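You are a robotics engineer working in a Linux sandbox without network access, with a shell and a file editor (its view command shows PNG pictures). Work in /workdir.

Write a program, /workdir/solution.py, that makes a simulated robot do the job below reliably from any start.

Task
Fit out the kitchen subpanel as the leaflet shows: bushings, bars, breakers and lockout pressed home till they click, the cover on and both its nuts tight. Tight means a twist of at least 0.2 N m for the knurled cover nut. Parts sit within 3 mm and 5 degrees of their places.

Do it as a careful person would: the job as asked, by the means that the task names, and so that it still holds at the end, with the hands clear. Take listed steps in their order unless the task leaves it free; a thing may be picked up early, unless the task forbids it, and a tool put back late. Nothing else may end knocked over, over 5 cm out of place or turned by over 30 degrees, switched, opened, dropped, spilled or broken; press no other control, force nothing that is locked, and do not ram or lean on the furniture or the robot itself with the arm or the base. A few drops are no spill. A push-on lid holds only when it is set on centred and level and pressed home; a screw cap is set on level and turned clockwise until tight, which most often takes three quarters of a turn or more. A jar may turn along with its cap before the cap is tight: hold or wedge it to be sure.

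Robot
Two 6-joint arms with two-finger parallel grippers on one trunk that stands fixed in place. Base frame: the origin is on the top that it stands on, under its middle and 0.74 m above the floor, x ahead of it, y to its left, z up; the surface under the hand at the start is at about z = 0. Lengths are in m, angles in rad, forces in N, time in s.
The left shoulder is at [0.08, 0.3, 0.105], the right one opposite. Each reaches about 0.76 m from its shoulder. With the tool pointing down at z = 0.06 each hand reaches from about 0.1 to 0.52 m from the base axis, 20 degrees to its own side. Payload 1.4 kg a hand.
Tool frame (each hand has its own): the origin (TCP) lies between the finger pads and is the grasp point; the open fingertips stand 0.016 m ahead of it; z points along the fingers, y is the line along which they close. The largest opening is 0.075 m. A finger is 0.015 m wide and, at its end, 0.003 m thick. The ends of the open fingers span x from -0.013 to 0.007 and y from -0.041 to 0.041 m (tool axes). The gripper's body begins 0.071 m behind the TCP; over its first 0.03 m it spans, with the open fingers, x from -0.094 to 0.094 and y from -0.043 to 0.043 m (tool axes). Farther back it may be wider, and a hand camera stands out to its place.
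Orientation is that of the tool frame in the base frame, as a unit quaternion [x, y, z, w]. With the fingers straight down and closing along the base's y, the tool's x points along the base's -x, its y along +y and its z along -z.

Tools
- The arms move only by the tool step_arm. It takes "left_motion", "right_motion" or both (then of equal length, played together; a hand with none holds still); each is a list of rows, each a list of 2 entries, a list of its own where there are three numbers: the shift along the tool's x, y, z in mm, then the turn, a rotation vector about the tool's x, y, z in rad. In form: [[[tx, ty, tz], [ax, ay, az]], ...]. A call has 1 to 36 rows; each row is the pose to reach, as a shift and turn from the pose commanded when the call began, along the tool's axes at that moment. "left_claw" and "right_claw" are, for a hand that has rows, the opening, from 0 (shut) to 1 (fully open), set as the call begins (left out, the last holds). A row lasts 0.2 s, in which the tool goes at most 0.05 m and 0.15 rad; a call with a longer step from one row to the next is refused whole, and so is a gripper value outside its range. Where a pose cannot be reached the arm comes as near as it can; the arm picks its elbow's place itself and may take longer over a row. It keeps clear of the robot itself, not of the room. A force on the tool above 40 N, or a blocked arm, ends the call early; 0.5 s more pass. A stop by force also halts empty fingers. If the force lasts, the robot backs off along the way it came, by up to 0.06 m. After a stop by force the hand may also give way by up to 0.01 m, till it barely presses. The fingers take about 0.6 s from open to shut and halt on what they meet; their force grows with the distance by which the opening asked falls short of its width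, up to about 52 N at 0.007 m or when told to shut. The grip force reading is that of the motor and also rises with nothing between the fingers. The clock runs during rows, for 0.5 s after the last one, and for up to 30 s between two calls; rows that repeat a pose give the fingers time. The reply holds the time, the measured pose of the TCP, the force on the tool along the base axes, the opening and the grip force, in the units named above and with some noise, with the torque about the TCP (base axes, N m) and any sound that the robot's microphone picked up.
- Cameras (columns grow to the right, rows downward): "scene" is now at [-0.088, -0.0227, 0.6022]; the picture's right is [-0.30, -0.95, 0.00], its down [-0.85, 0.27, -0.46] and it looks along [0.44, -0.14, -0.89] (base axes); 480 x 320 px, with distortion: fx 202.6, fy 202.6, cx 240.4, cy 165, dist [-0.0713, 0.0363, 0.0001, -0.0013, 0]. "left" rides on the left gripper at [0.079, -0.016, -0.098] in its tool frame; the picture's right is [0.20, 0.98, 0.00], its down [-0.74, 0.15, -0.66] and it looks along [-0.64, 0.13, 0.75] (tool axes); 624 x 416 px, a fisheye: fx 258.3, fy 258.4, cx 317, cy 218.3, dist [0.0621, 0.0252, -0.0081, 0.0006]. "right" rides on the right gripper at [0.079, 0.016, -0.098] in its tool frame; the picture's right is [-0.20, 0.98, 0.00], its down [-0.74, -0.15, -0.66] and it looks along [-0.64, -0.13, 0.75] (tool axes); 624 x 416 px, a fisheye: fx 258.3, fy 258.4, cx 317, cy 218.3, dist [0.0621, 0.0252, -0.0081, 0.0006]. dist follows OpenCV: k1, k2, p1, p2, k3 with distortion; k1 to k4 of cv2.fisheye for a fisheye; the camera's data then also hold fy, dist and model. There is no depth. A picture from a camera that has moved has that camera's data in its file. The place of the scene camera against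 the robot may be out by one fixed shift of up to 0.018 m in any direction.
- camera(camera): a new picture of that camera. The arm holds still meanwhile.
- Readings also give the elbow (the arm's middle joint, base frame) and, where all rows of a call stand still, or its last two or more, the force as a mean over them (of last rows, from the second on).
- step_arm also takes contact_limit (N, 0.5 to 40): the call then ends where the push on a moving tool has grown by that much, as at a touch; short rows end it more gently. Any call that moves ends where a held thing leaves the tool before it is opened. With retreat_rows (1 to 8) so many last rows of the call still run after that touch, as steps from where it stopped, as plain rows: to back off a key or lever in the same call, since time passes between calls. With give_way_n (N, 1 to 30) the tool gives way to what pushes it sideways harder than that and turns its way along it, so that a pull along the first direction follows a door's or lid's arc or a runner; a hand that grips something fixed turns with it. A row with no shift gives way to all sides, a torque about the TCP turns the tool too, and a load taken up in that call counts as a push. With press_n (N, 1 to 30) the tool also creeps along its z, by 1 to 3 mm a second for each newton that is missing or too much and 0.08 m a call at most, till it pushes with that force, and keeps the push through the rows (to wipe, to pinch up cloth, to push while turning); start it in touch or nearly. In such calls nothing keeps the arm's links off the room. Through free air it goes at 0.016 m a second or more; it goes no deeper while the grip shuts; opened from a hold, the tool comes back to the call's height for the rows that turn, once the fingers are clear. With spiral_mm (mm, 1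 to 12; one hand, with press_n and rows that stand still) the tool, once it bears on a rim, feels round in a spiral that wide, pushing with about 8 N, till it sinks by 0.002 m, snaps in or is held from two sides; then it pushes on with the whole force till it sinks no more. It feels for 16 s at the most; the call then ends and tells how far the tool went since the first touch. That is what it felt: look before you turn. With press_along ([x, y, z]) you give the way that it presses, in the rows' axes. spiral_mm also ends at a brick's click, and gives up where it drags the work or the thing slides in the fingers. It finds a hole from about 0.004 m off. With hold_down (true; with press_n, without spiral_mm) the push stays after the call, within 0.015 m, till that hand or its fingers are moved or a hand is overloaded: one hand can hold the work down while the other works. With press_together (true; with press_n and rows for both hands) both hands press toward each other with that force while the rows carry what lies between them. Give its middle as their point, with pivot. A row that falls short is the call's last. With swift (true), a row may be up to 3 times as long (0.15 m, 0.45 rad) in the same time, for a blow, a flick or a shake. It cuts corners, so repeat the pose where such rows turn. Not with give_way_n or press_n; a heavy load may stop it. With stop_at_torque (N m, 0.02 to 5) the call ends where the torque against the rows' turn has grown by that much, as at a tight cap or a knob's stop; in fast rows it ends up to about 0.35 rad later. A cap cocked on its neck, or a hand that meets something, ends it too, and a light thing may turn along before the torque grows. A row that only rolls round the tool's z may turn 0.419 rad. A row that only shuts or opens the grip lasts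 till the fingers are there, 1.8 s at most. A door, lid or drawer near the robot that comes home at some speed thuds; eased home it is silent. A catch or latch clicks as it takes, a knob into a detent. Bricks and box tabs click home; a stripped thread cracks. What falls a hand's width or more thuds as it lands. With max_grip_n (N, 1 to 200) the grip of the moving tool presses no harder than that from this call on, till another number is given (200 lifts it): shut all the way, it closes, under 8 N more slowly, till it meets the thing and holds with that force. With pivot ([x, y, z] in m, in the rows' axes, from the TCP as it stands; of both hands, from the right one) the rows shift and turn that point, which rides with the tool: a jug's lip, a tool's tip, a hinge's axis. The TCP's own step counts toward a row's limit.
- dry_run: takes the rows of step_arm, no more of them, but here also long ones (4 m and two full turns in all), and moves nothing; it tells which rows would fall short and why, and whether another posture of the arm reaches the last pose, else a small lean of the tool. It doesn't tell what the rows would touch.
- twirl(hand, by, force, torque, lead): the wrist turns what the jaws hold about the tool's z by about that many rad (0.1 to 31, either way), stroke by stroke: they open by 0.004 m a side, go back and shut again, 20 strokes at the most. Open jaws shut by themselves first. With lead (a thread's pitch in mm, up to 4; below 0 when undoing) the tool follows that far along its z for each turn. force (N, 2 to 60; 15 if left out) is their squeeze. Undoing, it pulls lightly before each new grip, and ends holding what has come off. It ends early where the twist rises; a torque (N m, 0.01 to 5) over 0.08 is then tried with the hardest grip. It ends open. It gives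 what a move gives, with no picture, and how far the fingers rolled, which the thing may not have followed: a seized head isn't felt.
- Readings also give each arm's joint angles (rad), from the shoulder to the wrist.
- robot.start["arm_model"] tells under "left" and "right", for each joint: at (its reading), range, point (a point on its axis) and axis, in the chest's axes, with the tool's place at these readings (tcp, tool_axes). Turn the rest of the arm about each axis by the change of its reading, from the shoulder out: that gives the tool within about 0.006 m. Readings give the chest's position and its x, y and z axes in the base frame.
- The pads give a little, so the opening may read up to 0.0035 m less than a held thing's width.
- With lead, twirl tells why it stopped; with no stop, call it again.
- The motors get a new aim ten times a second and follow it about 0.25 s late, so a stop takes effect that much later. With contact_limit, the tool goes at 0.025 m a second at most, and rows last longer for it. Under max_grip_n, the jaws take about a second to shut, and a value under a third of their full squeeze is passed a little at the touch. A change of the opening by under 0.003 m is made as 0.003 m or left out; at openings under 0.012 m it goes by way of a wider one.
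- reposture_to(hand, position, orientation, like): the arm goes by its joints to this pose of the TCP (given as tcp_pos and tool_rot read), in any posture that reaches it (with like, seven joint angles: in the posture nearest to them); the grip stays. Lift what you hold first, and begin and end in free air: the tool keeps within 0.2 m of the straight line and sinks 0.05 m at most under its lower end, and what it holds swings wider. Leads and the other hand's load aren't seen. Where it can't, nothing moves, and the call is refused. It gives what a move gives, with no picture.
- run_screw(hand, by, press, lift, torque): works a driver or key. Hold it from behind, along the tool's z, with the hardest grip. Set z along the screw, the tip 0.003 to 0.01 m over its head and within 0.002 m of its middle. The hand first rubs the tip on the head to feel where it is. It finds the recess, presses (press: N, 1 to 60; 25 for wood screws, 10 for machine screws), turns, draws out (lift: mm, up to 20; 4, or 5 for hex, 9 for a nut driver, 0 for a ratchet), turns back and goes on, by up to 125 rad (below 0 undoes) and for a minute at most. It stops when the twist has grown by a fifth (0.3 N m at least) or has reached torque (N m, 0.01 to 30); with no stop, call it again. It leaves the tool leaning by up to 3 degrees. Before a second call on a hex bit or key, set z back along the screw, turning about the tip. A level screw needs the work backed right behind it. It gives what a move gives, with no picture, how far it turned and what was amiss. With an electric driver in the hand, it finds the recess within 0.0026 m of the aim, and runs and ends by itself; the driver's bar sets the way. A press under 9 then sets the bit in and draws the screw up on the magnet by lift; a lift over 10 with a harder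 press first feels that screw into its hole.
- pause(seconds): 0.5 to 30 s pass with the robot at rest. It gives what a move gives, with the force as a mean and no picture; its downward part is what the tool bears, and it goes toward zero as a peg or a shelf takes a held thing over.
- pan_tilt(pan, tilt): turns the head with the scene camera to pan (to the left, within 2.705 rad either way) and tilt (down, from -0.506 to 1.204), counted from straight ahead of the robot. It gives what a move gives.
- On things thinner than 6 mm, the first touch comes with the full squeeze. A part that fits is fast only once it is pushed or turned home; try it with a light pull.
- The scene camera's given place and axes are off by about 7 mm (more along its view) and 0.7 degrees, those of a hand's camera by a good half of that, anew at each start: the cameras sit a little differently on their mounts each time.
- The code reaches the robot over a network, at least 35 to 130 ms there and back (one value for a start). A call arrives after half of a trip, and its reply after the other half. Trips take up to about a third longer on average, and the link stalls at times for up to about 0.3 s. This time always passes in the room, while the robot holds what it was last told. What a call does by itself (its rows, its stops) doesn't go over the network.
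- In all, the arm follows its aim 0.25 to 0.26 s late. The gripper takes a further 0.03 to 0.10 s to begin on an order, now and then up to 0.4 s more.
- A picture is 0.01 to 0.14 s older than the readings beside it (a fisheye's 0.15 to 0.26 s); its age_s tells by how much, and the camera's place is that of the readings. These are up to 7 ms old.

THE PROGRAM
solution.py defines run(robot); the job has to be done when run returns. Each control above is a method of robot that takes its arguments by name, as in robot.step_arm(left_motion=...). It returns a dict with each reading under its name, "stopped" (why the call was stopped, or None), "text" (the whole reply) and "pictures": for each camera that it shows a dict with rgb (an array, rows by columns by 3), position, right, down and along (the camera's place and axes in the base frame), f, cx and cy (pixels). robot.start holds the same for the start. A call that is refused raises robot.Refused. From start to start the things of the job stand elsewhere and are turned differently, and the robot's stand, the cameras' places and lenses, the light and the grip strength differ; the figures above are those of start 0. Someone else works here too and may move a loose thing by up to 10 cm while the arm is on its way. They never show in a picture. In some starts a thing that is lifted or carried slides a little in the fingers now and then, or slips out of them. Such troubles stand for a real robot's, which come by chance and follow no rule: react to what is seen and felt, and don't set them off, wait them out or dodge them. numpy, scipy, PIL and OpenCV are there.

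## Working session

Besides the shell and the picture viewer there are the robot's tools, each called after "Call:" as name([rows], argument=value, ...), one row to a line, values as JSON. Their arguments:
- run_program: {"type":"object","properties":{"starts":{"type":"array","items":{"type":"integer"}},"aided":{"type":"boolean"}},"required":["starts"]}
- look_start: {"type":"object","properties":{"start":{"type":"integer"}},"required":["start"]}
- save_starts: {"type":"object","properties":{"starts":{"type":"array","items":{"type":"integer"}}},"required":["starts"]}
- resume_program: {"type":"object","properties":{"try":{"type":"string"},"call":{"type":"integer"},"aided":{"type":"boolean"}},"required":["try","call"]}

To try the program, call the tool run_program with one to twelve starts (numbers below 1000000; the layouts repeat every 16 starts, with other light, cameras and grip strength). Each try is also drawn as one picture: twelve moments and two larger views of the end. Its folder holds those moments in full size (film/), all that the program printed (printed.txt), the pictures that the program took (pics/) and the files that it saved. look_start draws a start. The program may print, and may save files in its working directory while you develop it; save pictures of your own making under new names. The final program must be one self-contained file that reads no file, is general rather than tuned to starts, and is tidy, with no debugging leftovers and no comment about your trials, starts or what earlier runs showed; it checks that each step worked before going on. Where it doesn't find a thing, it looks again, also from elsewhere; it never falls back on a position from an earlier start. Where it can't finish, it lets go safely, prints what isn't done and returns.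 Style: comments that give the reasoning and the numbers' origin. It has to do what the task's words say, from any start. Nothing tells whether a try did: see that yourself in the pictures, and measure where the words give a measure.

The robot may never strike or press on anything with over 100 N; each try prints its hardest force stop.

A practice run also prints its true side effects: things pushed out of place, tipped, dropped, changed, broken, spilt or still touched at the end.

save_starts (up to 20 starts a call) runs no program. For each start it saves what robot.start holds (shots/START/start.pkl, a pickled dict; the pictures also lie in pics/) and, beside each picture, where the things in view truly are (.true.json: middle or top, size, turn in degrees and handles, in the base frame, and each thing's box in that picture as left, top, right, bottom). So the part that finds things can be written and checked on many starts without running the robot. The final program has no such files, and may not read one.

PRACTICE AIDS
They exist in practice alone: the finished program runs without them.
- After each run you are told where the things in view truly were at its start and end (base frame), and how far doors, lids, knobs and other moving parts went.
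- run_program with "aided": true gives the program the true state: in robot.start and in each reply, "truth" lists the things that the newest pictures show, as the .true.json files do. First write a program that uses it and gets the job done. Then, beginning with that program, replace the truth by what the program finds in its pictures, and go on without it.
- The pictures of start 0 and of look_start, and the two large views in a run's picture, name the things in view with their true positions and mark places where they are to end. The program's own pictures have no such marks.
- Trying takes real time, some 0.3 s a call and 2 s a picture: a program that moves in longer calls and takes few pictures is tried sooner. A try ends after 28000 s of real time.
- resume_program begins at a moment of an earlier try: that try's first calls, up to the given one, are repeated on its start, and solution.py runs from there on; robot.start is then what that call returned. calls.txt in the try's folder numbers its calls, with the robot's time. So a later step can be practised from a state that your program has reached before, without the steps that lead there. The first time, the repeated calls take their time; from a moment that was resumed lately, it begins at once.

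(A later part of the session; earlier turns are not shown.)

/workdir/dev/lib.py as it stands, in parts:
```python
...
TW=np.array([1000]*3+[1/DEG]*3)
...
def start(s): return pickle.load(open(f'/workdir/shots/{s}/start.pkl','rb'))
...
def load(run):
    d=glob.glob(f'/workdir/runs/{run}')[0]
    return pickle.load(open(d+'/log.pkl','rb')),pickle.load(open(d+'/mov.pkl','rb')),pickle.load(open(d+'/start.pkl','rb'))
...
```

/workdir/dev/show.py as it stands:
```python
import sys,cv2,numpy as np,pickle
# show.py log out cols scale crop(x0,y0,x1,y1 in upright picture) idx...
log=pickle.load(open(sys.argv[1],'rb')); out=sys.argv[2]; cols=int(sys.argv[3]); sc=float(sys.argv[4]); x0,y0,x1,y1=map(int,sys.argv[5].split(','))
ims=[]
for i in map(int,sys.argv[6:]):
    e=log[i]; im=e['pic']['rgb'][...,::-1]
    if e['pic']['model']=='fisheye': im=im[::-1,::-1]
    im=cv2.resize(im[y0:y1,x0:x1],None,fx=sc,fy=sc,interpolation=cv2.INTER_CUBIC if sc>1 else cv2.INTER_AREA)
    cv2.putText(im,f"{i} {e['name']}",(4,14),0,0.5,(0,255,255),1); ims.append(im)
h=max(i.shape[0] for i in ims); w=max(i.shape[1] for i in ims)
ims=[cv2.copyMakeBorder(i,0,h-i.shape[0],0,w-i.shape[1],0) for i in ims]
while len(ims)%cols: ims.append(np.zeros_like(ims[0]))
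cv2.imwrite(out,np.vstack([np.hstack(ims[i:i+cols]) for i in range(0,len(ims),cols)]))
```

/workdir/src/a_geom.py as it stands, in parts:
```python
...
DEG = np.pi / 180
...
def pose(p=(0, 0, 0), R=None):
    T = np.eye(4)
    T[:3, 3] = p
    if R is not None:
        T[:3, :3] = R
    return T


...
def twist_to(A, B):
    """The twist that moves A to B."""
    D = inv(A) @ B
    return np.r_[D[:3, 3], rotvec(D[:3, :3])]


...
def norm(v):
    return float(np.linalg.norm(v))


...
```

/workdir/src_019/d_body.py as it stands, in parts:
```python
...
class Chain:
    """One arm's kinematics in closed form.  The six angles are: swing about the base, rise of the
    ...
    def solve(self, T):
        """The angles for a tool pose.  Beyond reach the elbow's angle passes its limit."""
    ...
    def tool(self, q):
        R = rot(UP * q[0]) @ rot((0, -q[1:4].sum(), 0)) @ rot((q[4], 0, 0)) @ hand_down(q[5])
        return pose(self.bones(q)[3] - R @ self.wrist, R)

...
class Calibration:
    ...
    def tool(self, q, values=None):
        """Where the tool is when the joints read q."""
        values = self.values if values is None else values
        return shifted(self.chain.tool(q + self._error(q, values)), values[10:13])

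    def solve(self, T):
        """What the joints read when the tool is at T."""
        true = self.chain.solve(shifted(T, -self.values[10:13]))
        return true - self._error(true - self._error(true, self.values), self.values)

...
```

View /workdir/tmp/a.png

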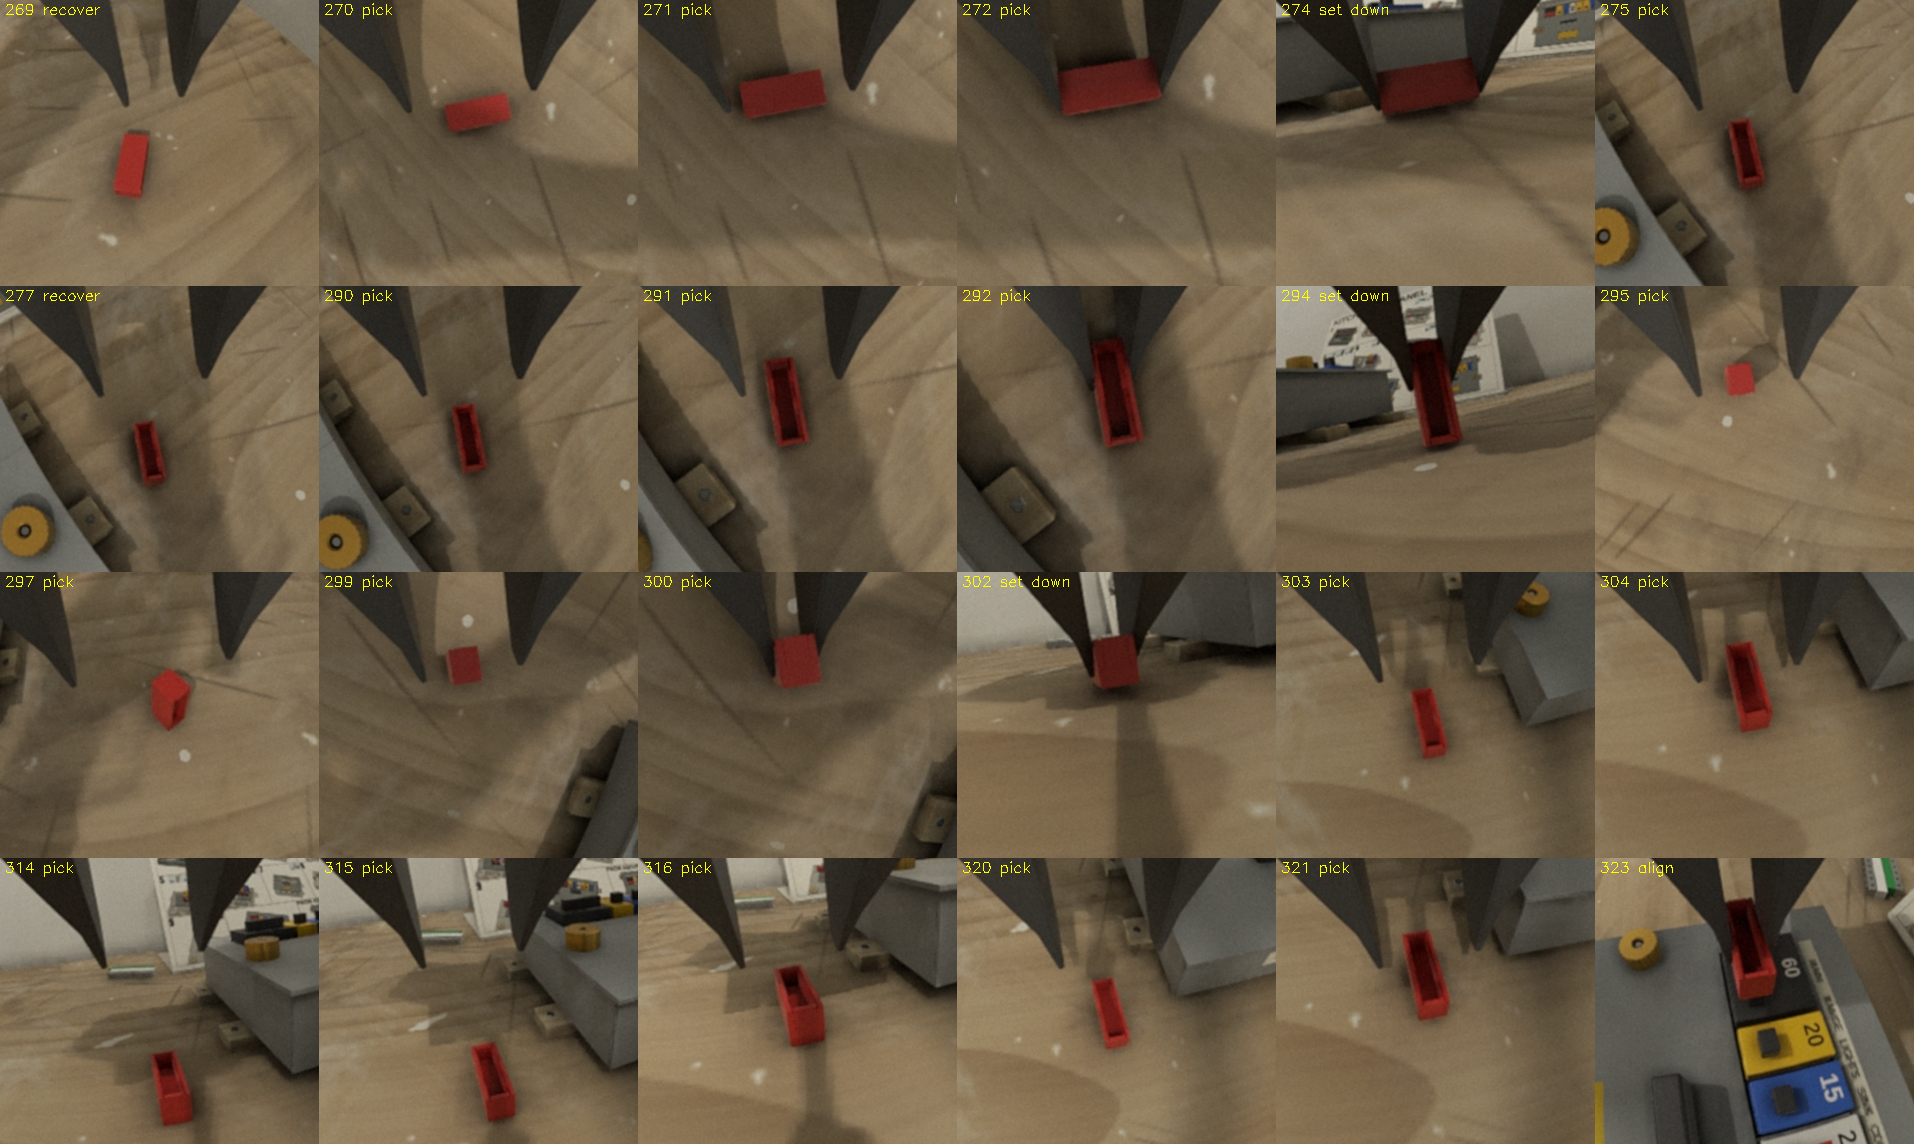

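```bash
cd /workdir; python dev/sum.py 025_start114 725 815 | cut -c1-170 | grep -v "box 0"; python dev/show.py runs/025_start114/log.pkl tmp/a.png 4 1.5 170,140,460,400 92 94 95 96 97 98 99 101 102 104 105 138
```

```text
## 025_start114
[727s p92 m308] pick right neutral 76 [-0.2 1.8 -1.7 0. -0. -2.9] z -1.8 cost 0.91 lean 0.6 0.0 play 8.0 0
[729s p93 m309] pick right neutral 21 [-0. 2.4 0.3 -0. -0. 0.1] z -1.5 cost 0.91 lean 0.6 0.0 play 8.0 0
[739s p93 m317] bench 0.5 [-6.9 -3.8 -0.7]
[741s p93 m319] at grasp [0.4 0.1 0.7] [-7.1 -4.2 -1.3]
[743s p93 m320] gripped 8.7 10.4 [0.5 0.2 0.6] [2.3 0.5 1.7]
[743s p94 m320] hold 0.73 103 [-1.6 -0.3 1.1 -0.1 0.1 -0.4]
[747s p94 m323] DROPPED neutral ('lift',) [0.505 0.026 0.106]
[747s p94 m323] TROUBLE the neutral has slipped out
[747s p94 m323] ckpt 417 trouble
[751s p96 m325] see ground -0.08 0.37 165 0.22 [21.7 4.9 7.1 -0.6 1.2 7.3]
[759s p97 m326] see nut -0.29 0.25 60 0.26 [ 7.2 -16.5 5.7 -0.1 0. -0. ]
[759s p97 m326] see ground -0.24 0.48 163 0.33 [ -0.4 -18.3 1.5 0. -0.2 8.1]
[759s p97 m326] new neutral [0.574 0.01 0.005] -25 up [ 1. -0. 0.] -2.2
[759s p97 m326] new nut [ 0.483 -0.082 -0.001] 0 up [-0. 0. 1.] -1.5
[759s p97 m326] survey right [ 0.87 0.95 -0.78 0.23 0.01 -0.07] missing ['bushing', 'ground']
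[766s p98 m327] box 1.0 15 [-1.8 -1.3 -1.8 -0.2 0.1 -0.3]
[766s p98 m327] box 1.0 15 [-1.7 -1.4 -1.7 -0.3 0.1 -0.3]
[766s p98 m327] rake left [0.577 0.014 0.001] [-0.41 0.84 -1.15 0.97 -0.08 1.51] [0. 0.002 0.018] 0.0 [-0.052 0.029 -0. ]
[782s p99 m329] see nut 0.07 0.52 46 0.18 [ 0.9 4.3 0. -0. 0.1 0. ]
[782s p99 m329] see cover 0.08 0.72 247 0.31 [-1.1 2.4 -5. 0.7 0.4 0.1]
[782s p99 m329] new ground [0.587 0.018 0.003] -18 up [ 0.98 -0.12 -0.18] -10.8
[782s p99 m329] TROUBLE the neutral can't be drawn out
[782s p99 m329] ckpt 428 trouble
[794s p102 m332] aside [0.219 0.231 0.021] [0.213 0.232 0.027]
[802s p103 m333] pick left neutral 71 [ -7.2 7. 32. -7.7 106.9 -18.2] z -10.4 cost 5.18 lean 2.96 0.0 play 6.0 0
[802s p103 m333] TROUBLE the neutral can't be gripped where it is
[802s p103 m333] ckpt 436 trouble
[813s p106 m336] aside [0.224 0.228 0.009] [0.221 0.228 0.012]
[813s p106 m336] TROUBLE no neutral is within reach
[813s p106 m336] ckpt 442 trouble
```

View /workdir/tmp/a.png

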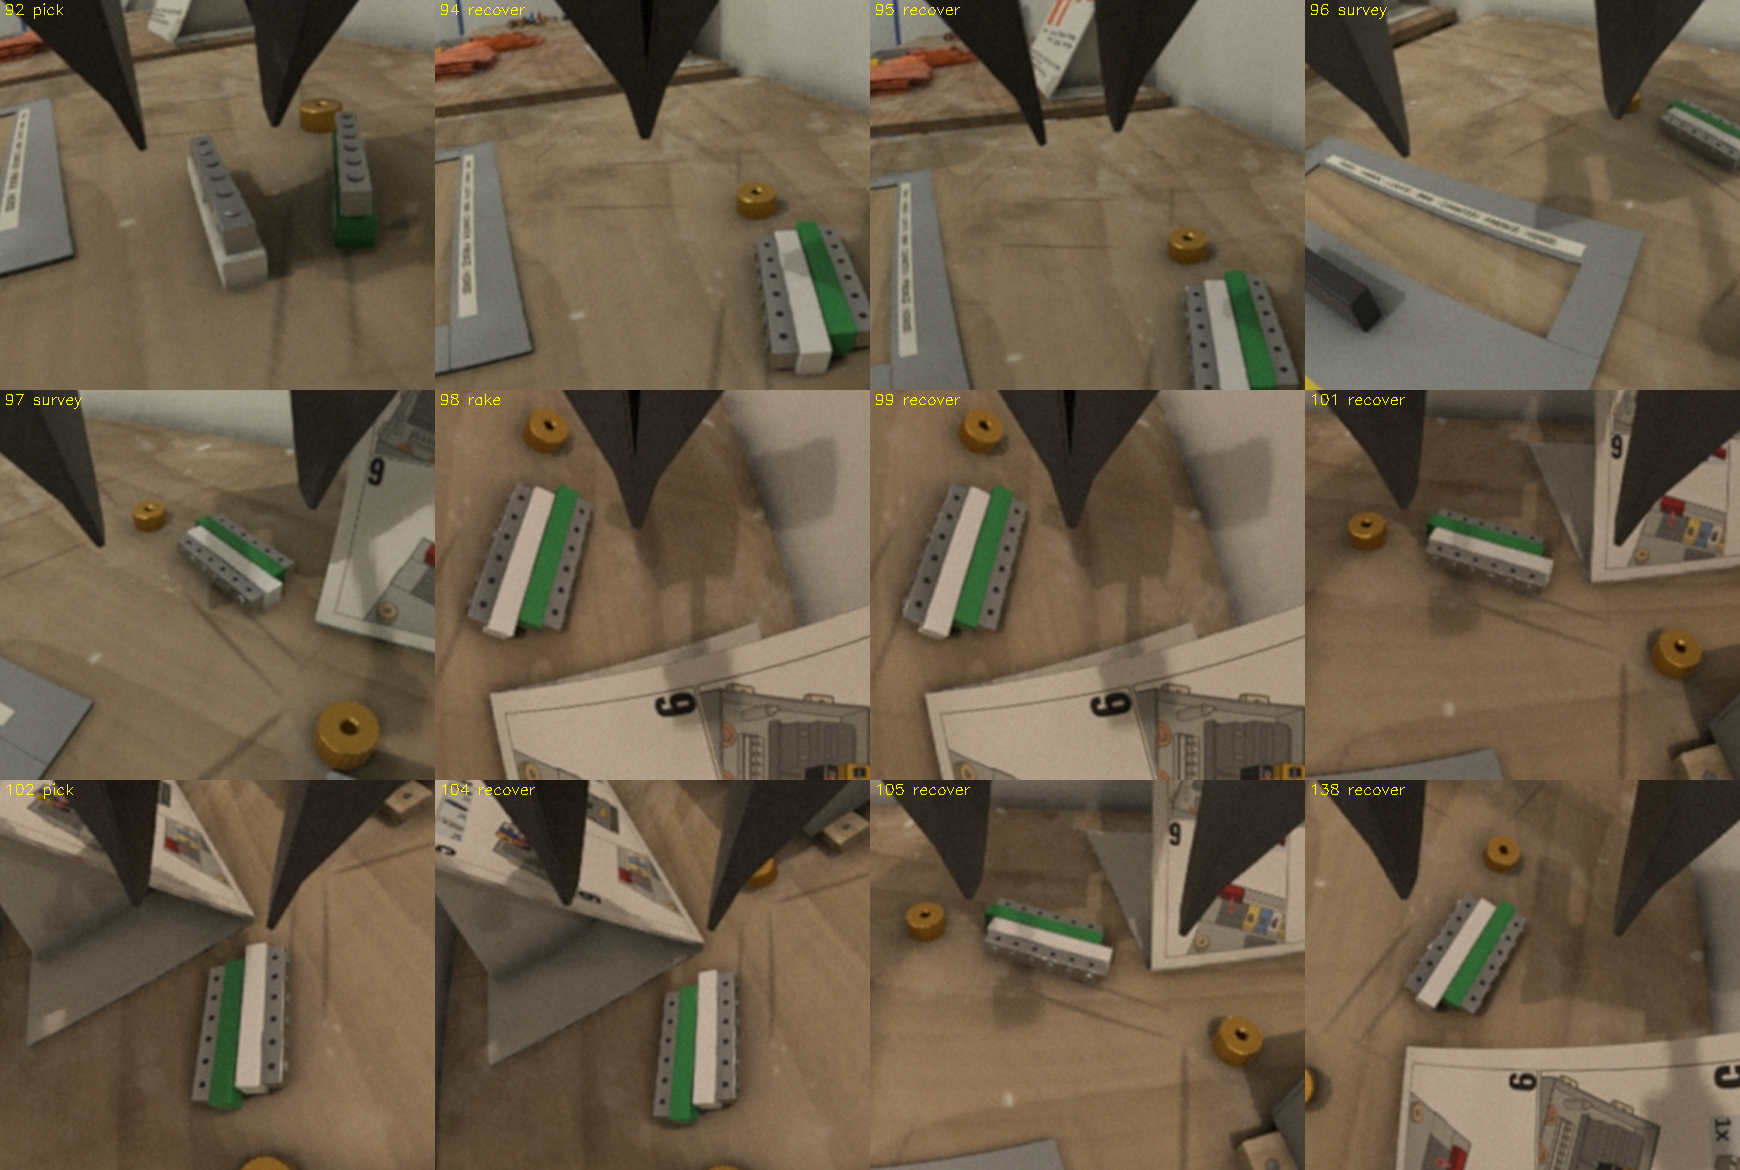

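```bash
cd /workdir; cat > dev/t64.py <<'E'
from lib import *
for run in sorted(glob.glob('/workdir/runs/0[12]*'))[-22:]:
    try: mov=pickle.load(open(run+'/mov.pkl','rb')); st=pickle.load(open(run+'/start.pkl','rb')); 
    except Exception: continue
    ch={s:Chain(st['arm_model'][s],np.array(st['chest position'])) for s in ('left','right')}
    for i,m in enumerate(mov):
        s=m['side']; r=m['rep']; rd=pose(r[s+'_tcp_pos'],Rotation.from_quat(r[s+'_tool_rot']).as_matrix()); t=twist_to(rd,m['aim'])*TW
        if (norm(t[:3])>12 or norm(t[3:])>2.2) and not r['stopped'] and 'press_n' not in m['args'] and m['tag'] not in('tighten',):
            print(run[14:],i+1,m['tag'],s,t.round(1),'q',m['q'].round(2),'F',r[s+'_force'],[e[:50] for e in m['extra']])
E
python dev/t64.py | cut -c1-220 | awk 'NR<=70'; python dev/t64.py | wc -l
```

```text
013_start4 112 rake right [-2.8  7.4 -4.9 -3.  -0.1  1.1] q [-1.    2.03 -2.17  0.3   0.57 -0.19] F [-0.4, 0.1, -1.8] []
013_start4 167 press right [10.4 -2.4  6.2  0.4  1.8 -0.9] q [ 0.38  1.66 -2.02  0.64  0.56  1.17] F [-0.9, -12.6, 36.9] []
013_start4 182 press top right [-5.4  4.2 10.2 -0.8 -0.8 -0.1] q [ 0.52  1.36 -1.63  0.29 -0.03 -0.46] F [5.1, 2.2, 34.2] ['stops so far: 1, the hardest at 43 N']
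013_start4 183 press top right [-5.7  3.7 11.9 -0.8 -0.9  0. ] q [ 0.52  1.36 -1.63  0.28 -0.03 -0.46] F [3.3, 1.4, 35.9] ['stops so far: 1, the hardest at 43 N']
013_start5 106 pick right [-3.  -4.8  3.5  2.2 -0.3  0.8] q [-0.55  1.47 -1.93  0.26  0.05  0.06] F [-2.7, -1.7, 32.9] []
013_start5 530 rake left [  0.9  13.8 -16.2  -7.2  -0.1   1.1] q [-0.34  0.68 -1.14  1.36 -0.08  1.49] F [6.0, -2.8, 4.9] ['stops so far: 1, the hardest at 43 N']
013_start5 531 rake left [ -0.3 -22.5 -19.2   0.3  -0.2   0.6] q [-0.34  0.77 -1.05  1.18 -0.08  1.49] F [0.1, 0.0, -2.3] ['stops so far: 1, the hardest at 43 N']
017_start30 211 press top right [-3.4  0.9 11.6 -0.2 -0.3  0.1] q [ 0.16  1.45 -1.74  0.26 -0.02 -0.22] F [6.4, 1.8, 38.5] ['stops so far: 1, the hardest at 42 N']
017_start30 240 pick right [-7.4  0.5 10.1 -0.1 -0.3 -0.4] q [-1.75  1.71 -2.19  0.11  0.36 -0.85] F [-0.1, 1.0, 1.4] ['right hand out of reach, approached as far as the ', 'stops so far: 2, the hardest at 44 N']
018_start31 12 rake left [-1.6  3.3 -4.2 -3.4 -1.1 -1.1] q [-0.46  0.83 -1.37  1.43 -1.04  0.87] F [3.7, -5.3, 6.1] []
018_start31 13 rake left [ -1.3 -15.9  -5.6   0.4  -0.3   0.5] q [-0.46  0.88 -1.33  1.31 -1.03  0.87] F [-0.8, 0.0, -1.9] []
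018_start31 42 pick left [ -0.9 -12.    1.6   2.2  -0.1  -0.7] q [-0.66  0.52 -0.29 -0.03 -0.5  -1.4 ] F [-8.0, 5.5, -2.5] []
018_start31 43 pick left [ -0.1 -24.    0.6   4.2  -0.2  -2.3] q [-0.63  0.61 -0.24 -0.03 -0.61 -1.43] F [-4.9, 3.0, -3.8] []
018_start31 44 pick left [-2.2 18.6  0.4  0.2 -0.2  0.3] q [-0.64  0.71 -0.68  0.12 -0.6  -1.43] F [2.3, -1.3, 2.5] []
019_start33 208 pick right [-3.7 -1.4 16.5  0.2  0.8  0. ] q [-0.27  0.97 -1.    0.02  0.04  0.04] F [3.0, -1.3, 33.1] []
019_start33 209 recover right [ -3.8 -10.   16.7   2.1   0.8  -0.3] q [-0.26  0.97 -1.    0.02  0.07  0.03] F [3.5, 2.0, 32.1] []
019_start47 158 pick left [  4.7 -13.4  -0.7   2.7   1.6   0.6] q [-0.59  0.7  -0.41 -0.11 -0.01 -1.01] F [-7.9, 5.4, -4.3] []
019_start47 526 rake left [-1.3  3.6 -4.7 -3.5 -1.2 -0.9] q [-0.46  0.81 -1.33  1.4  -1.03  0.86] F [3.2, -3.8, 6.3] []
019_start47 527 rake left [ -2.4 -16.1  -5.8   0.2  -0.2   0.4] q [-0.46  0.87 -1.3   1.29 -1.03  0.86] F [0.1, -0.1, -2.8] []
019_start47 528 pick left [-3.4  9.8  2.4 -2.3 -0.6 -0.2] q [-0.61  0.69 -0.41 -0.1  -0.2   1.93] F [-9.5, 5.0, -3.1] []
022_start33 13 set down right [-18.2   2.5  26.3  -0.1   1.2  -0.4] q [ 0.32  2.31 -2.53  0.42  0.67 -1.99] F [-1.8, 3.2, -1.0] ['right hand out of reach, approached as far as the ']
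022_start33 67 set down right [-0.3 -8.   1.5  2.8  0.4 -0.6] q [-2.04  1.95 -2.61  0.77  1.2  -0.18] F [-2.3, -0.1, 4.2] []
022_start33 74 set down right [ -2.2  -7.  -19.6  -0.4  -0.7  -0.9] q [-2.05  1.93 -2.6   0.74  1.19 -0.15] F [4.1, 1.0, -1.0] ['right hand out of reach, approached as far as the ']
024_start101 436 pick right [ 5.9 -0.7 10.5  0.4  1.3 -0.1] q [-0.08  1.11 -1.38  0.47 -0.3  -0.9 ] F [-3.7, 1.8, 23.4] []
024_start101 437 pick right [ 6.7 -3.6  9.6  0.8  1.4 -0.3] q [-0.08  1.11 -1.38  0.48 -0.3  -0.9 ] F [-3.9, 1.8, 20.7] []
024_start106 245 pick left [ 44.2 -13.7  38.4   1.2   0.4  -2.4] q [-0.83  2.4  -2.29  0.53 -0.49 -0.7 ] F [2.4, -2.1, 5.0] ['left hand out of reach, approached as far as the a']
024_start106 303 pick left [ -5.6   8.2 -17.3  -1.9  -0.2   0.8] q [-0.34  0.9  -0.83 -0.11  0.02 -1.34] F [-5.2, 1.4, -1.7] []
024_start106 306 pick left [-0.8  1.6 -1.8 -2.5 -0.2  0.7] q [-0.36  0.9  -1.01  0.09  0.02 -1.31] F [0.3, 0.4, -0.7] []
024_start106 307 pick left [-0.7  1.8 -2.  -2.2 -0.2  0.6] q [-0.36  0.91 -1.02  0.1   0.03 -1.32] F [-0.4, 0.1, -0.9] []
024_start106 308 pick left [-0.4  1.8 -1.8 -2.2 -0.2  0.7] q [-0.36  0.9  -1.02  0.1   0.03 -1.32] F [2.3, 0.5, -1.2] []
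024_start106 309 pick left [-0.3  1.9 -1.8 -2.2 -0.3  0.8] q [-0.36  0.9  -1.02  0.1   0.03 -1.32] F [2.0, -0.4, -0.9] []
024_start106 704 align right [-1.2  6.  10.1 -2.   0.7  0.5] q [ 0.94  1.15 -1.18 -0.02  0.03  0.1 ] F [5.2, 2.7, 24.9] []
024_start106 705 align right [-1.5  6.2 10.8 -2.   0.7  0.7] q [ 0.93  1.15 -1.17 -0.03  0.03  0.1 ] F [3.1, 2.0, 27.8] []
024_start106 706 align right [-0.9  6.4 10.7 -2.1  1.   0.9] q [ 0.94  1.15 -1.18 -0.02  0.03  0.09] F [5.0, 2.7, 28.9] []
024_start106 707 align right [-0.9  6.4 10.3 -2.2  1.   1. ] q [ 0.94  1.15 -1.18 -0.02  0.03  0.09] F [2.8, -0.3, 25.8] []
024_start106 708 align right [ 1.7  7.5  3.7 -2.3  0.3  0.9] q [ 0.94  1.23 -1.27  0.08  0.02  0.09] F [5.3, 1.9, 14.1] []
024_start106 709 align right [ 3.3  7.4  6.6 -2.5  1.4  0.9] q [ 0.94  1.23 -1.27  0.08  0.02  0.09] F [0.3, -0.9, 18.1] []
024_start106 710 align right [ 3.6  7.2  8.7 -2.3  1.4  0.7] q [ 0.94  1.22 -1.26  0.06  0.02  0.09] F [3.6, 0.8, 21.7] []
024_start106 711 align right [ 3.5  7.  10.1 -2.4  1.7  0.6] q [ 0.94  1.22 -1.27  0.07  0.02  0.09] F [4.4, 2.1, 25.1] []
024_start106 746 press right [-5.7  1.7 -1.1 -0.5 -2.2  0.9] q [ 0.94  1.19 -1.24  0.05  0.04  0.1 ] F [-0.4, -4.1, -2.1] []
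024_start106 748 press right [-5.9  2.2 -0.8 -0.8 -1.9  0.9] q [ 0.94  1.2  -1.25  0.05  0.04  0.09] F [-0.3, -2.5, -1.1] []
024_start106 756 press right [ 9.2  3.3 -1.  -1.2  2.1  0.3] q [ 0.94  1.23 -1.29  0.09  0.04  0.09] F [4.8, 5.9, 5.9] []
024_start106 787 press right [ 7.   6.5 -1.2 -1.9  1.6  1.1] q [ 0.94  1.22 -1.28  0.08  0.03  0.09] F [0.8, -3.8, -2.1] []
024_start106 788 press right [ 6.8  6.4 -1.3 -1.8  1.5  1.2] q [ 0.94  1.22 -1.28  0.08  0.03  0.09] F [1.9, 1.1, 0.9] []
025_start114 208 press right [-12.7  -0.1   7.1   0.3  -2.8  -0.3] q [ 0.3   1.33 -1.79  0.18  0.05 -0.05] F [11.2, 3.5, 33.2] ['stops so far: 4, the hardest at 45 N']
025_start114 231 align right [ 6.5 -0.4  6.2  0.1  2.7 -0.2] q [ 0.29  1.38 -1.7   0.12  0.05 -0.06] F [6.6, 3.5, 22.7] ['stops so far: 5, the hardest at 45 N']
025_start114 232 align right [ 8.4 -0.6  7.7  0.3  3.3 -0.1] q [ 0.29  1.37 -1.7   0.11  0.05 -0.06] F [12.6, 4.7, 30.2] ['stops so far: 5, the hardest at 45 N']
025_start114 233 align right [10.2 -0.5  7.8  0.4  3.6 -0.2] q [ 0.29  1.37 -1.7   0.11  0.05 -0.06] F [14.0, 4.0, 31.3] ['stops so far: 5, the hardest at 45 N']
025_start114 234 align right [11.4 -1.1  7.4  0.2  4.1 -0.1] q [ 0.3   1.37 -1.71  0.12  0.04 -0.06] F [14.2, 3.6, 31.7] ['stops so far: 5, the hardest at 45 N']
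025_start115 293 set down left [-13.9  11.7   2.5  -0.5  -3.    5.2] q [-0.85  0.94 -1.49  0.1  -1.11 -1.02] F [-8.3, 10.5, 2.4] []
025_start115 294 set down left [ 0.  -0.1  0.1 -0.6 -3.   5.3] q [-0.85  0.94 -1.49  0.1  -1.11 -1.02] F [-8.2, 10.3, 2.4] []
025_start115 298 recover left [  8.1 -14.6  -2.1   1.5   1.5  -4. ] q [-0.85  1.02 -1.39  0.   -1.12 -1.  ] F [-0.8, -0.7, -3.3] ['stops so far: 1, the hardest at 40 N']
025_start115 299 pick left [ -0.3 -13.8  -1.3  -0.8  -1.   -0.1] q [ 0.76  1.65 -1.53 -0.14 -0.01 -0.07] F [0.9, 0.3, -0.3] ['stops so far: 1, the hardest at 40 N']
025_start115 326 pick left [-9.4  8.8  5.8 -0.2  1.6  0.5] q [-0.34  1.12 -1.06  0.07 -0.   -1.23] F [-4.5, 2.0, -2.8] ['stops so far: 1, the hardest at 40 N']
025_start115 327 pick left [-9.3  6.8  8.1 -0.2  1.5  0.4] q [-0.35  1.11 -1.25  0.28 -0.   -1.23] F [0.0, 0.1, 1.5] ['stops so far: 1, the hardest at 40 N']
025_start115 328 pick left [-8.6  8.5  6.1 -0.2  1.6 -0.3] q [-0.35  1.11 -1.3   0.32 -0.   -1.23] F [1.4, -0.2, 1.0] ['stops so far: 1, the hardest at 40 N']
025_start115 329 pick left [-6.6  8.4  6.   0.   1.7 -0.6] q [-0.38  1.09 -1.29  0.32  0.02 -1.21] F [-4.8, 2.3, -1.1] ['stops so far: 1, the hardest at 40 N']
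025_start115 330 pick left [-7.6  8.3  5.7  0.   1.8 -0.3] q [-0.37  1.09 -1.29  0.32  0.02 -1.21] F [5.4, -1.4, 0.4] ['stops so far: 1, the hardest at 40 N']
025_start115 331 pick left [-7.3  8.1  5.4  0.2  1.9 -0.2] q [-0.37  1.09 -1.29  0.32  0.02 -1.21] F [4.4, -1.6, 0.1] ['stops so far: 1, the hardest at 40 N']
025_start115 332 pick left [-7.3  8.1  5.4  0.2  1.9 -0.2] q [-0.37  1.09 -1.29  0.32  0.02 -1.21] F [3.3, -2.1, 1.2] ['stops so far: 1, the hardest at 40 N']
025_start115 333 pick left [-9.1  9.4 13.9  0.4  1.  -0.2] q [-0.38  1.09 -1.33  0.35  0.03 -1.21] F [-3.4, -1.4, 14.6] ['stops so far: 1, the hardest at 40 N']
025_start115 359 pick left [ 14.2 -10.4  -1.5   3.4   2.9   2.9] q [-0.52  0.73 -0.63 -0.06  0.55 -0.78] F [-3.1, 3.4, -2.3] ['stops so far: 1, the hardest at 40 N']
025_start115 360 pick left [-14.4  11.4  -0.8   0.2  -0.   -0.1] q [-0.55  0.64 -0.79 -0.07  0.68 -0.67] F [-3.6, 2.6, 0.7] ['stops so far: 1, the hardest at 40 N']
025_start115 386 set down left [-12.6  10.2   2.3  -0.9  -3.2   5.1] q [-0.85  0.94 -1.48  0.1  -1.11 -1.03] F [-5.0, 8.9, 4.4] ['stops so far: 1, the hardest at 40 N']
025_start115 387 set down left [ 0.  -0.  -0.  -0.9 -3.2  5.1] q [-0.85  0.94 -1.48  0.1  -1.11 -1.03] F [-6.1, 9.1, 3.1] ['stops so far: 1, the hardest at 40 N']
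025_start115 388 set down left [ 13.4 -27.6  -3.1   2.4   0.1  -4.2] q [-0.86  0.98 -1.33 -0.   -1.1  -1.01] F [1.2, -3.5, -1.7] ['stops so far: 1, the hardest at 40 N']
025_start115 389 pick left [ -0.5 -10.8   8.8  -0.8   0.5  -0.7] q [ 0.75  1.67 -1.51 -0.16 -0.01 -0.06] F [2.1, 2.0, 1.9] ['stops so far: 1, the hardest at 40 N']
025_start115 437 survey left [-0.3 -1.9 16.7 -1.6  0.1 -0.7] q [ 0.01  0.91 -0.57  0.1   0.02  0.83] F [-8.8, 0.9, -4.5] ['stops so far: 1, the hardest at 40 N']
025_start115 455 pick left [11.1  0.8 13.5 11.1  8.3 -4.9] q [ 0.52  2.07 -2.01 -0.11 -0.11 -0.79] F [-0.6, 1.0, -1.0] ['left hand out of reach, approached as far as the a', 'stops so far: 1, the hardest at 40 N']
025_start115 482 pick right [  8.4 -48.5  11.3  -5.8   3.4  25.5] q [ 0.15  2.08 -1.99 -0.16  0.   -0.32] F [1.4, 0.1, 0.9] ['right hand out of reach, approached as far as the ', 'stops so far: 1, the hardest at 40 N']
82
```

```bash
cd /workdir; cat > dev/t65.py <<'E'
from lib import *
R=[]
for run in sorted(glob.glob('/workdir/runs/0[12]*'))[-22:]:
    try: mov=pickle.load(open(run+'/mov.pkl','rb')); st=pickle.load(open(run+'/start.pkl','rb')); 
    except Exception: continue
    ch={s:Chain(st['arm_model'][s],np.array(st['chest position'])) for s in ('left','right')}
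    for i,m in enumerate(mov):
        s=m['side']; r=m['rep']; rd=pose(r[s+'_tcp_pos'],Rotation.from_quat(r[s+'_tool_rot']).as_matrix()); c=ch[s]
        if r['stopped'] or 'press_n' in m['args'] or m['tag'] not in('pick','survey','align','cal','check') or any('reach' in e for e in m['extra']) or m['args'].get(s+'_claw')==0: continue
        a=c.solve(m['aim']); q=m['q']; w=np.r_[q[:3],a[1:4].sum()-q[1:3].sum(),a[4:]]
        R.append(np.r_[q,a,norm(m['aim'][:3,3]-rd[:3,3])*1000,norm(m['aim'][:3,3]-c.tool(w)[:3,3])*1000,a[1:4].sum()-q[1:4].sum(),norm(r[s+'_force']),r[s+'_torque']@np.array([np.sin(q[0]),-np.cos(q[0]),0])])
R=np.array(R); print(len(R))
for k,n in((12,'lag'),(13,'lag less wrist'),(15,'force')): print(n,np.percentile(R[:,k],[50,90,97,99,99.7]).round(1))
e=[-3,-1.5,-1,-0.7,-0.55,-0.45,0]; w=[-0.3,-0.15,-0.1,-0.05,0.05,0.3,3]
for a,b in zip(e,e[1:]):
    print(f"elbow {a:5.2f}..{b:5.2f}",*[f"{np.mean(R[k,14])/DEG:5.1f}/{np.min(R[k,14])/DEG:5.1f}({k.sum():4d})" if (k:=(R[:,8]>=a)&(R[:,8]<b)&(R[:,9]>=c)&(R[:,9]<d)).any() else ' '*17 for c,d in zip(w,w[1:])])
print(R[R[:,14]<-1.3*DEG][:,[2,3,4,5,8,9,12,13,14,15,16]].round(2))
E
python dev/t65.py | cut -c1-220
```

```text
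5390
lag [ 2.2  4.3  6.   9.7 13.9]
lag less wrist [ 2.3  4.4  6.2  9.4 14.3]
force [ 3.2  7.5 10.  12.5 25.6]
elbow -3.00..-1.50  -0.3/ -1.8(  15)  -0.2/ -1.8( 315)  -0.2/ -1.9(  61)  -0.2/ -1.5( 128)  -0.0/ -4.1( 905)  -0.0/ -1.2( 600)
elbow -1.50..-1.00  -0.1/ -0.8( 169)  -0.1/ -0.7( 133)  -0.0/ -1.1( 264)   0.1/ -1.2( 484)   0.1/ -1.9( 505)   0.1/ -1.1(  91)
elbow -1.00..-0.70  -0.0/ -0.9( 121)  -0.1/ -0.7(  98)   0.1/ -0.9(  99)   0.2/ -0.9( 126)   0.2/ -0.9( 166)   0.4/ -0.5(  18)
elbow -0.70..-0.55   0.2/ -0.5(  34)   0.1/ -5.1(  30)   0.2/ -1.4(  45)   0.2/ -1.1(  71)   0.1/ -0.9( 124)   0.2/ -0.6(  56)
elbow -0.55..-0.45  -0.1/ -1.8(  34)  -0.0/ -1.5(  49)   0.1/ -0.7(  36)   0.1/ -0.6(  46)   0.2/ -1.3(  99)   0.1/ -0.8(  67)
elbow -0.45.. 0.00  -0.2/ -2.9(  18)  -0.3/ -3.1(  27)  -0.2/ -5.0(  59)   0.0/ -1.7( 103)   0.1/ -0.8( 133)   0.2/ -0.9(  61)
[[-0.45 -0.1  -0.01 -1.01 -0.44 -0.14  6.68  0.72 -0.03  1.71  0.19]
 [-0.44 -0.1  -0.01 -1.01 -0.41 -0.16  8.62  3.01 -0.04  8.41  0.24]
 [-0.31 -0.07 -0.39 -1.38 -0.39 -0.05  8.93  3.48 -0.02  6.59  0.19]
 [-0.29 -0.05 -0.4  -1.38 -0.35 -0.04 10.15  3.42 -0.03  9.35  0.21]
 [-0.31 -0.05 -0.5  -1.4  -0.39 -0.04 11.4   4.36 -0.03  3.95  0.22]
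 [-0.29 -0.03 -0.5  -1.4  -0.34 -0.05 12.16  3.08 -0.04 10.02  0.33]
 [-0.24 -0.03 -0.61 -1.43 -0.34 -0.07 23.97  3.95 -0.09  6.89  0.65]
 [-0.41 -0.11 -0.01 -1.01 -0.44 -0.15 14.2   3.51 -0.05 10.49  0.39]
 [-0.42 -0.1  -0.02 -1.02 -0.45 -0.12  9.5   3.71 -0.03  4.88  0.24]
 [-0.41 -0.1  -0.2   1.93 -0.44 -0.12 10.64  2.26 -0.04 11.17  0.37]
 [-1.53 -0.13  0.    0.01 -1.54 -0.13  4.77  5.75 -0.02  2.99  0.02]
 [-0.68 -0.05  0.03 -0.89 -0.69 -0.05  7.74  6.79 -0.02  1.44 -0.02]
 [-1.27  0.08  0.02  0.09 -1.28  0.08 10.46  8.34 -0.03 18.12  0.22]
 [-1.26  0.06  0.02  0.09 -1.28  0.07 11.85 10.17 -0.03 22.01  0.18]
 [-1.27  0.07  0.02  0.09 -1.29  0.07 12.82 12.23 -0.03 25.57  0.21]
 [-1.67 -0.14  0.31 -0.3  -1.66 -0.17  2.2   5.5  -0.03  3.47  0.03]
 [-1.65 -0.1   0.26 -0.36 -1.65 -0.11  1.82  4.83 -0.02  1.44 -0.03]
 [-1.67 -0.07  0.26 -0.36 -1.66 -0.08  1.81  5.89 -0.03  2.79 -0.08]
 [-1.66 -0.07  0.26 -0.36 -1.66 -0.09  3.51  4.56 -0.03  2.58  0.03]
 [-1.66 -0.08  0.26 -0.36 -1.66 -0.1   4.51  4.17 -0.03  0.99  0.04]
 [-1.66 -0.08  0.26 -0.36 -1.66 -0.1   4.46  3.66 -0.03  3.27  0.01]
 [-1.69 -0.04  0.26 -0.36 -1.69 -0.05  2.35  6.06 -0.03  1.77 -0.02]
 [-1.7   0.12  0.05 -0.06 -1.72  0.11  8.97  9.83 -0.05 23.9   0.  ]
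 [-1.7   0.11  0.05 -0.06 -1.72  0.1  11.4  11.89 -0.06 33.06 -0.01]
 [-1.7   0.11  0.05 -0.06 -1.72  0.1  12.81 11.99 -0.06 34.52  0.  ]
 [-1.71  0.12  0.04 -0.06 -1.73  0.09 13.68 12.42 -0.07 34.92 -0.03]
 [-1.94  0.06  0.53 -1.19 -1.94  0.05  1.59  4.31 -0.02  1.71 -0.01]
 [-1.93  0.06  0.52 -1.16 -1.93  0.04  3.11  2.94 -0.02  1.8   0.03]
 [-0.63 -0.06  0.55 -0.78 -0.62 -0.15 17.71  2.02 -0.09  5.14  0.64]
 [-0.59  0.15  0.02  0.82 -0.52  0.09  4.09  8.68 -0.02  7.87  0.07]
 [-1.95  0.23  0.68  1.77 -1.94  0.22  1.6   6.85 -0.03  1.72 -0.01]
 [-1.95  0.23  0.68  1.77 -1.94  0.22  1.76  6.69 -0.02  0.55  0.03]
 [-0.5  -0.16 -0.04  0.64 -0.53 -0.17  8.97  3.97 -0.03  7.12  0.25]
 [-0.36 -0.12  0.04  0.75 -0.37 -0.16 12.15  2.5  -0.04 10.42  0.37]
 [-0.37 -0.13  0.04  0.76 -0.39 -0.18 15.72  5.28 -0.05  3.43  0.48]
 [-1.86  0.06  0.03 -0.23 -1.85  0.04  5.62  3.78 -0.03  1.91 -0.  ]]
```

```bash
cd /workdir; python dev/sum.py 025_start115 960 1320 | cut -c1-170 | grep -v "box 0\|survey\|ckpt" | head -40; python dev/show.py runs/025_start115/log.pkl tmp/b.png 3 1.0 0,0,624,416 139 163 165 278 279 282; python dev/show.py runs/025_start120/log.pkl tmp/c.png 3 1.0 0,0,624,416 227 228 229 19 32 33; python -c "
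import cv2,numpy as np
cv2.imwrite('tmp/a.png',np.vstack([cv2.imread('tmp/b.png'),cv2.imread('tmp/c.png')]))"
```

```text
## 025_start115
[960s p137 m421] gripped 52.6 52.6 [ 0.2 0.2 -0.9] [ 1.6 -0.4 1.4]
[960s p138 m421] hold 0.85 216 [-0.3 -0.1 0.3 0.2 -0. -0.4]
[968s p138 m425] DROPPED main ('carry', np.float64(0.62)) [ 0.425 -0.165 0.159]
[968s p138 m425] TROUBLE the main has slipped out
[978s p141 m428] see blue -0.42 1.0 27 0.38 [-0.6 -0.6 0.4 -0.1 -0.1 0.2]
[1056s p154 m442] see cover 0.02 0.74 228 0.29 [ 1.2 -3.8 0.3 0.2 -0.4 -0.1]
[1110s p164 m454] new main [0.111 0.319 0.038] -89 up [ 0.91 -0.12 -0.41] -15.4
[1120s p164 m455] note left None ["left OOR: row 7 (row 7: the arm would meet the robot's body; short by 0.01 m and 0.017 rad)"]
[1122s p164 m456] TROUBLE the left arm was stopped: out of reach
[1126s p166 m458] TROUBLE no main is within reach
[1176s p174 m467] see blue 0.07 0.79 66 0.22 [-0.3 1. 0.9 -0.4 0.6 1.1]
[1191s p178 m471] see blue -0.35 0.99 30 0.37 [-1.4 -1.7 0.5 -0.2 -0.1 -0.4]
[1201s p180 m473] TROUBLE no main is to be seen
[1216s p182 m475] new main [ 0.185 -0.338 0.016] 117 up [ 0.02 -0.44 0.9 ] 3.7
[1238s p183 m476] see main -0.42 0.05 153 0.18 [-0.8 0.3 -0.4 0.2 -0.3 1.7]
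[1238s p183 m476] TROUBLE the main isn't where it was
[1255s p185 m478] new main [ 0.141 -0.198 0.013] -72 up [0.03 0.52 0.85] -1.2
[1273s p186 m479] see main -0.42 0.04 181 0.18 [ 23.3 -30.7 20. -1.9 0.1 -6.4]
[1273s p186 m479] new main [ 0.102 -0.291 0.038] 142 up [ 1. -0. 0.] 0.4
[1273s p186 m479] TROUBLE the main isn't where it was
[1298s p188 m482] note right None ["right OOR: row 6 (row 6: the arm would meet the robot's body; short by 0.012 m and 0.105 rad)"]
[1300s p188 m483] TROUBLE the right arm was stopped: out of reach
[1313s p191 m486] see main -0.42 0.15 128 0.18 [ 0.3 3.8 -0.2 2. -1.6 1.7]
[1313s p191 m486] TROUBLE the main isn't where it was
[1313s p191 m486] GAVE UP the main isn't where it was
[1319s p193 m488] ===== 7 yellow cpu 343
```

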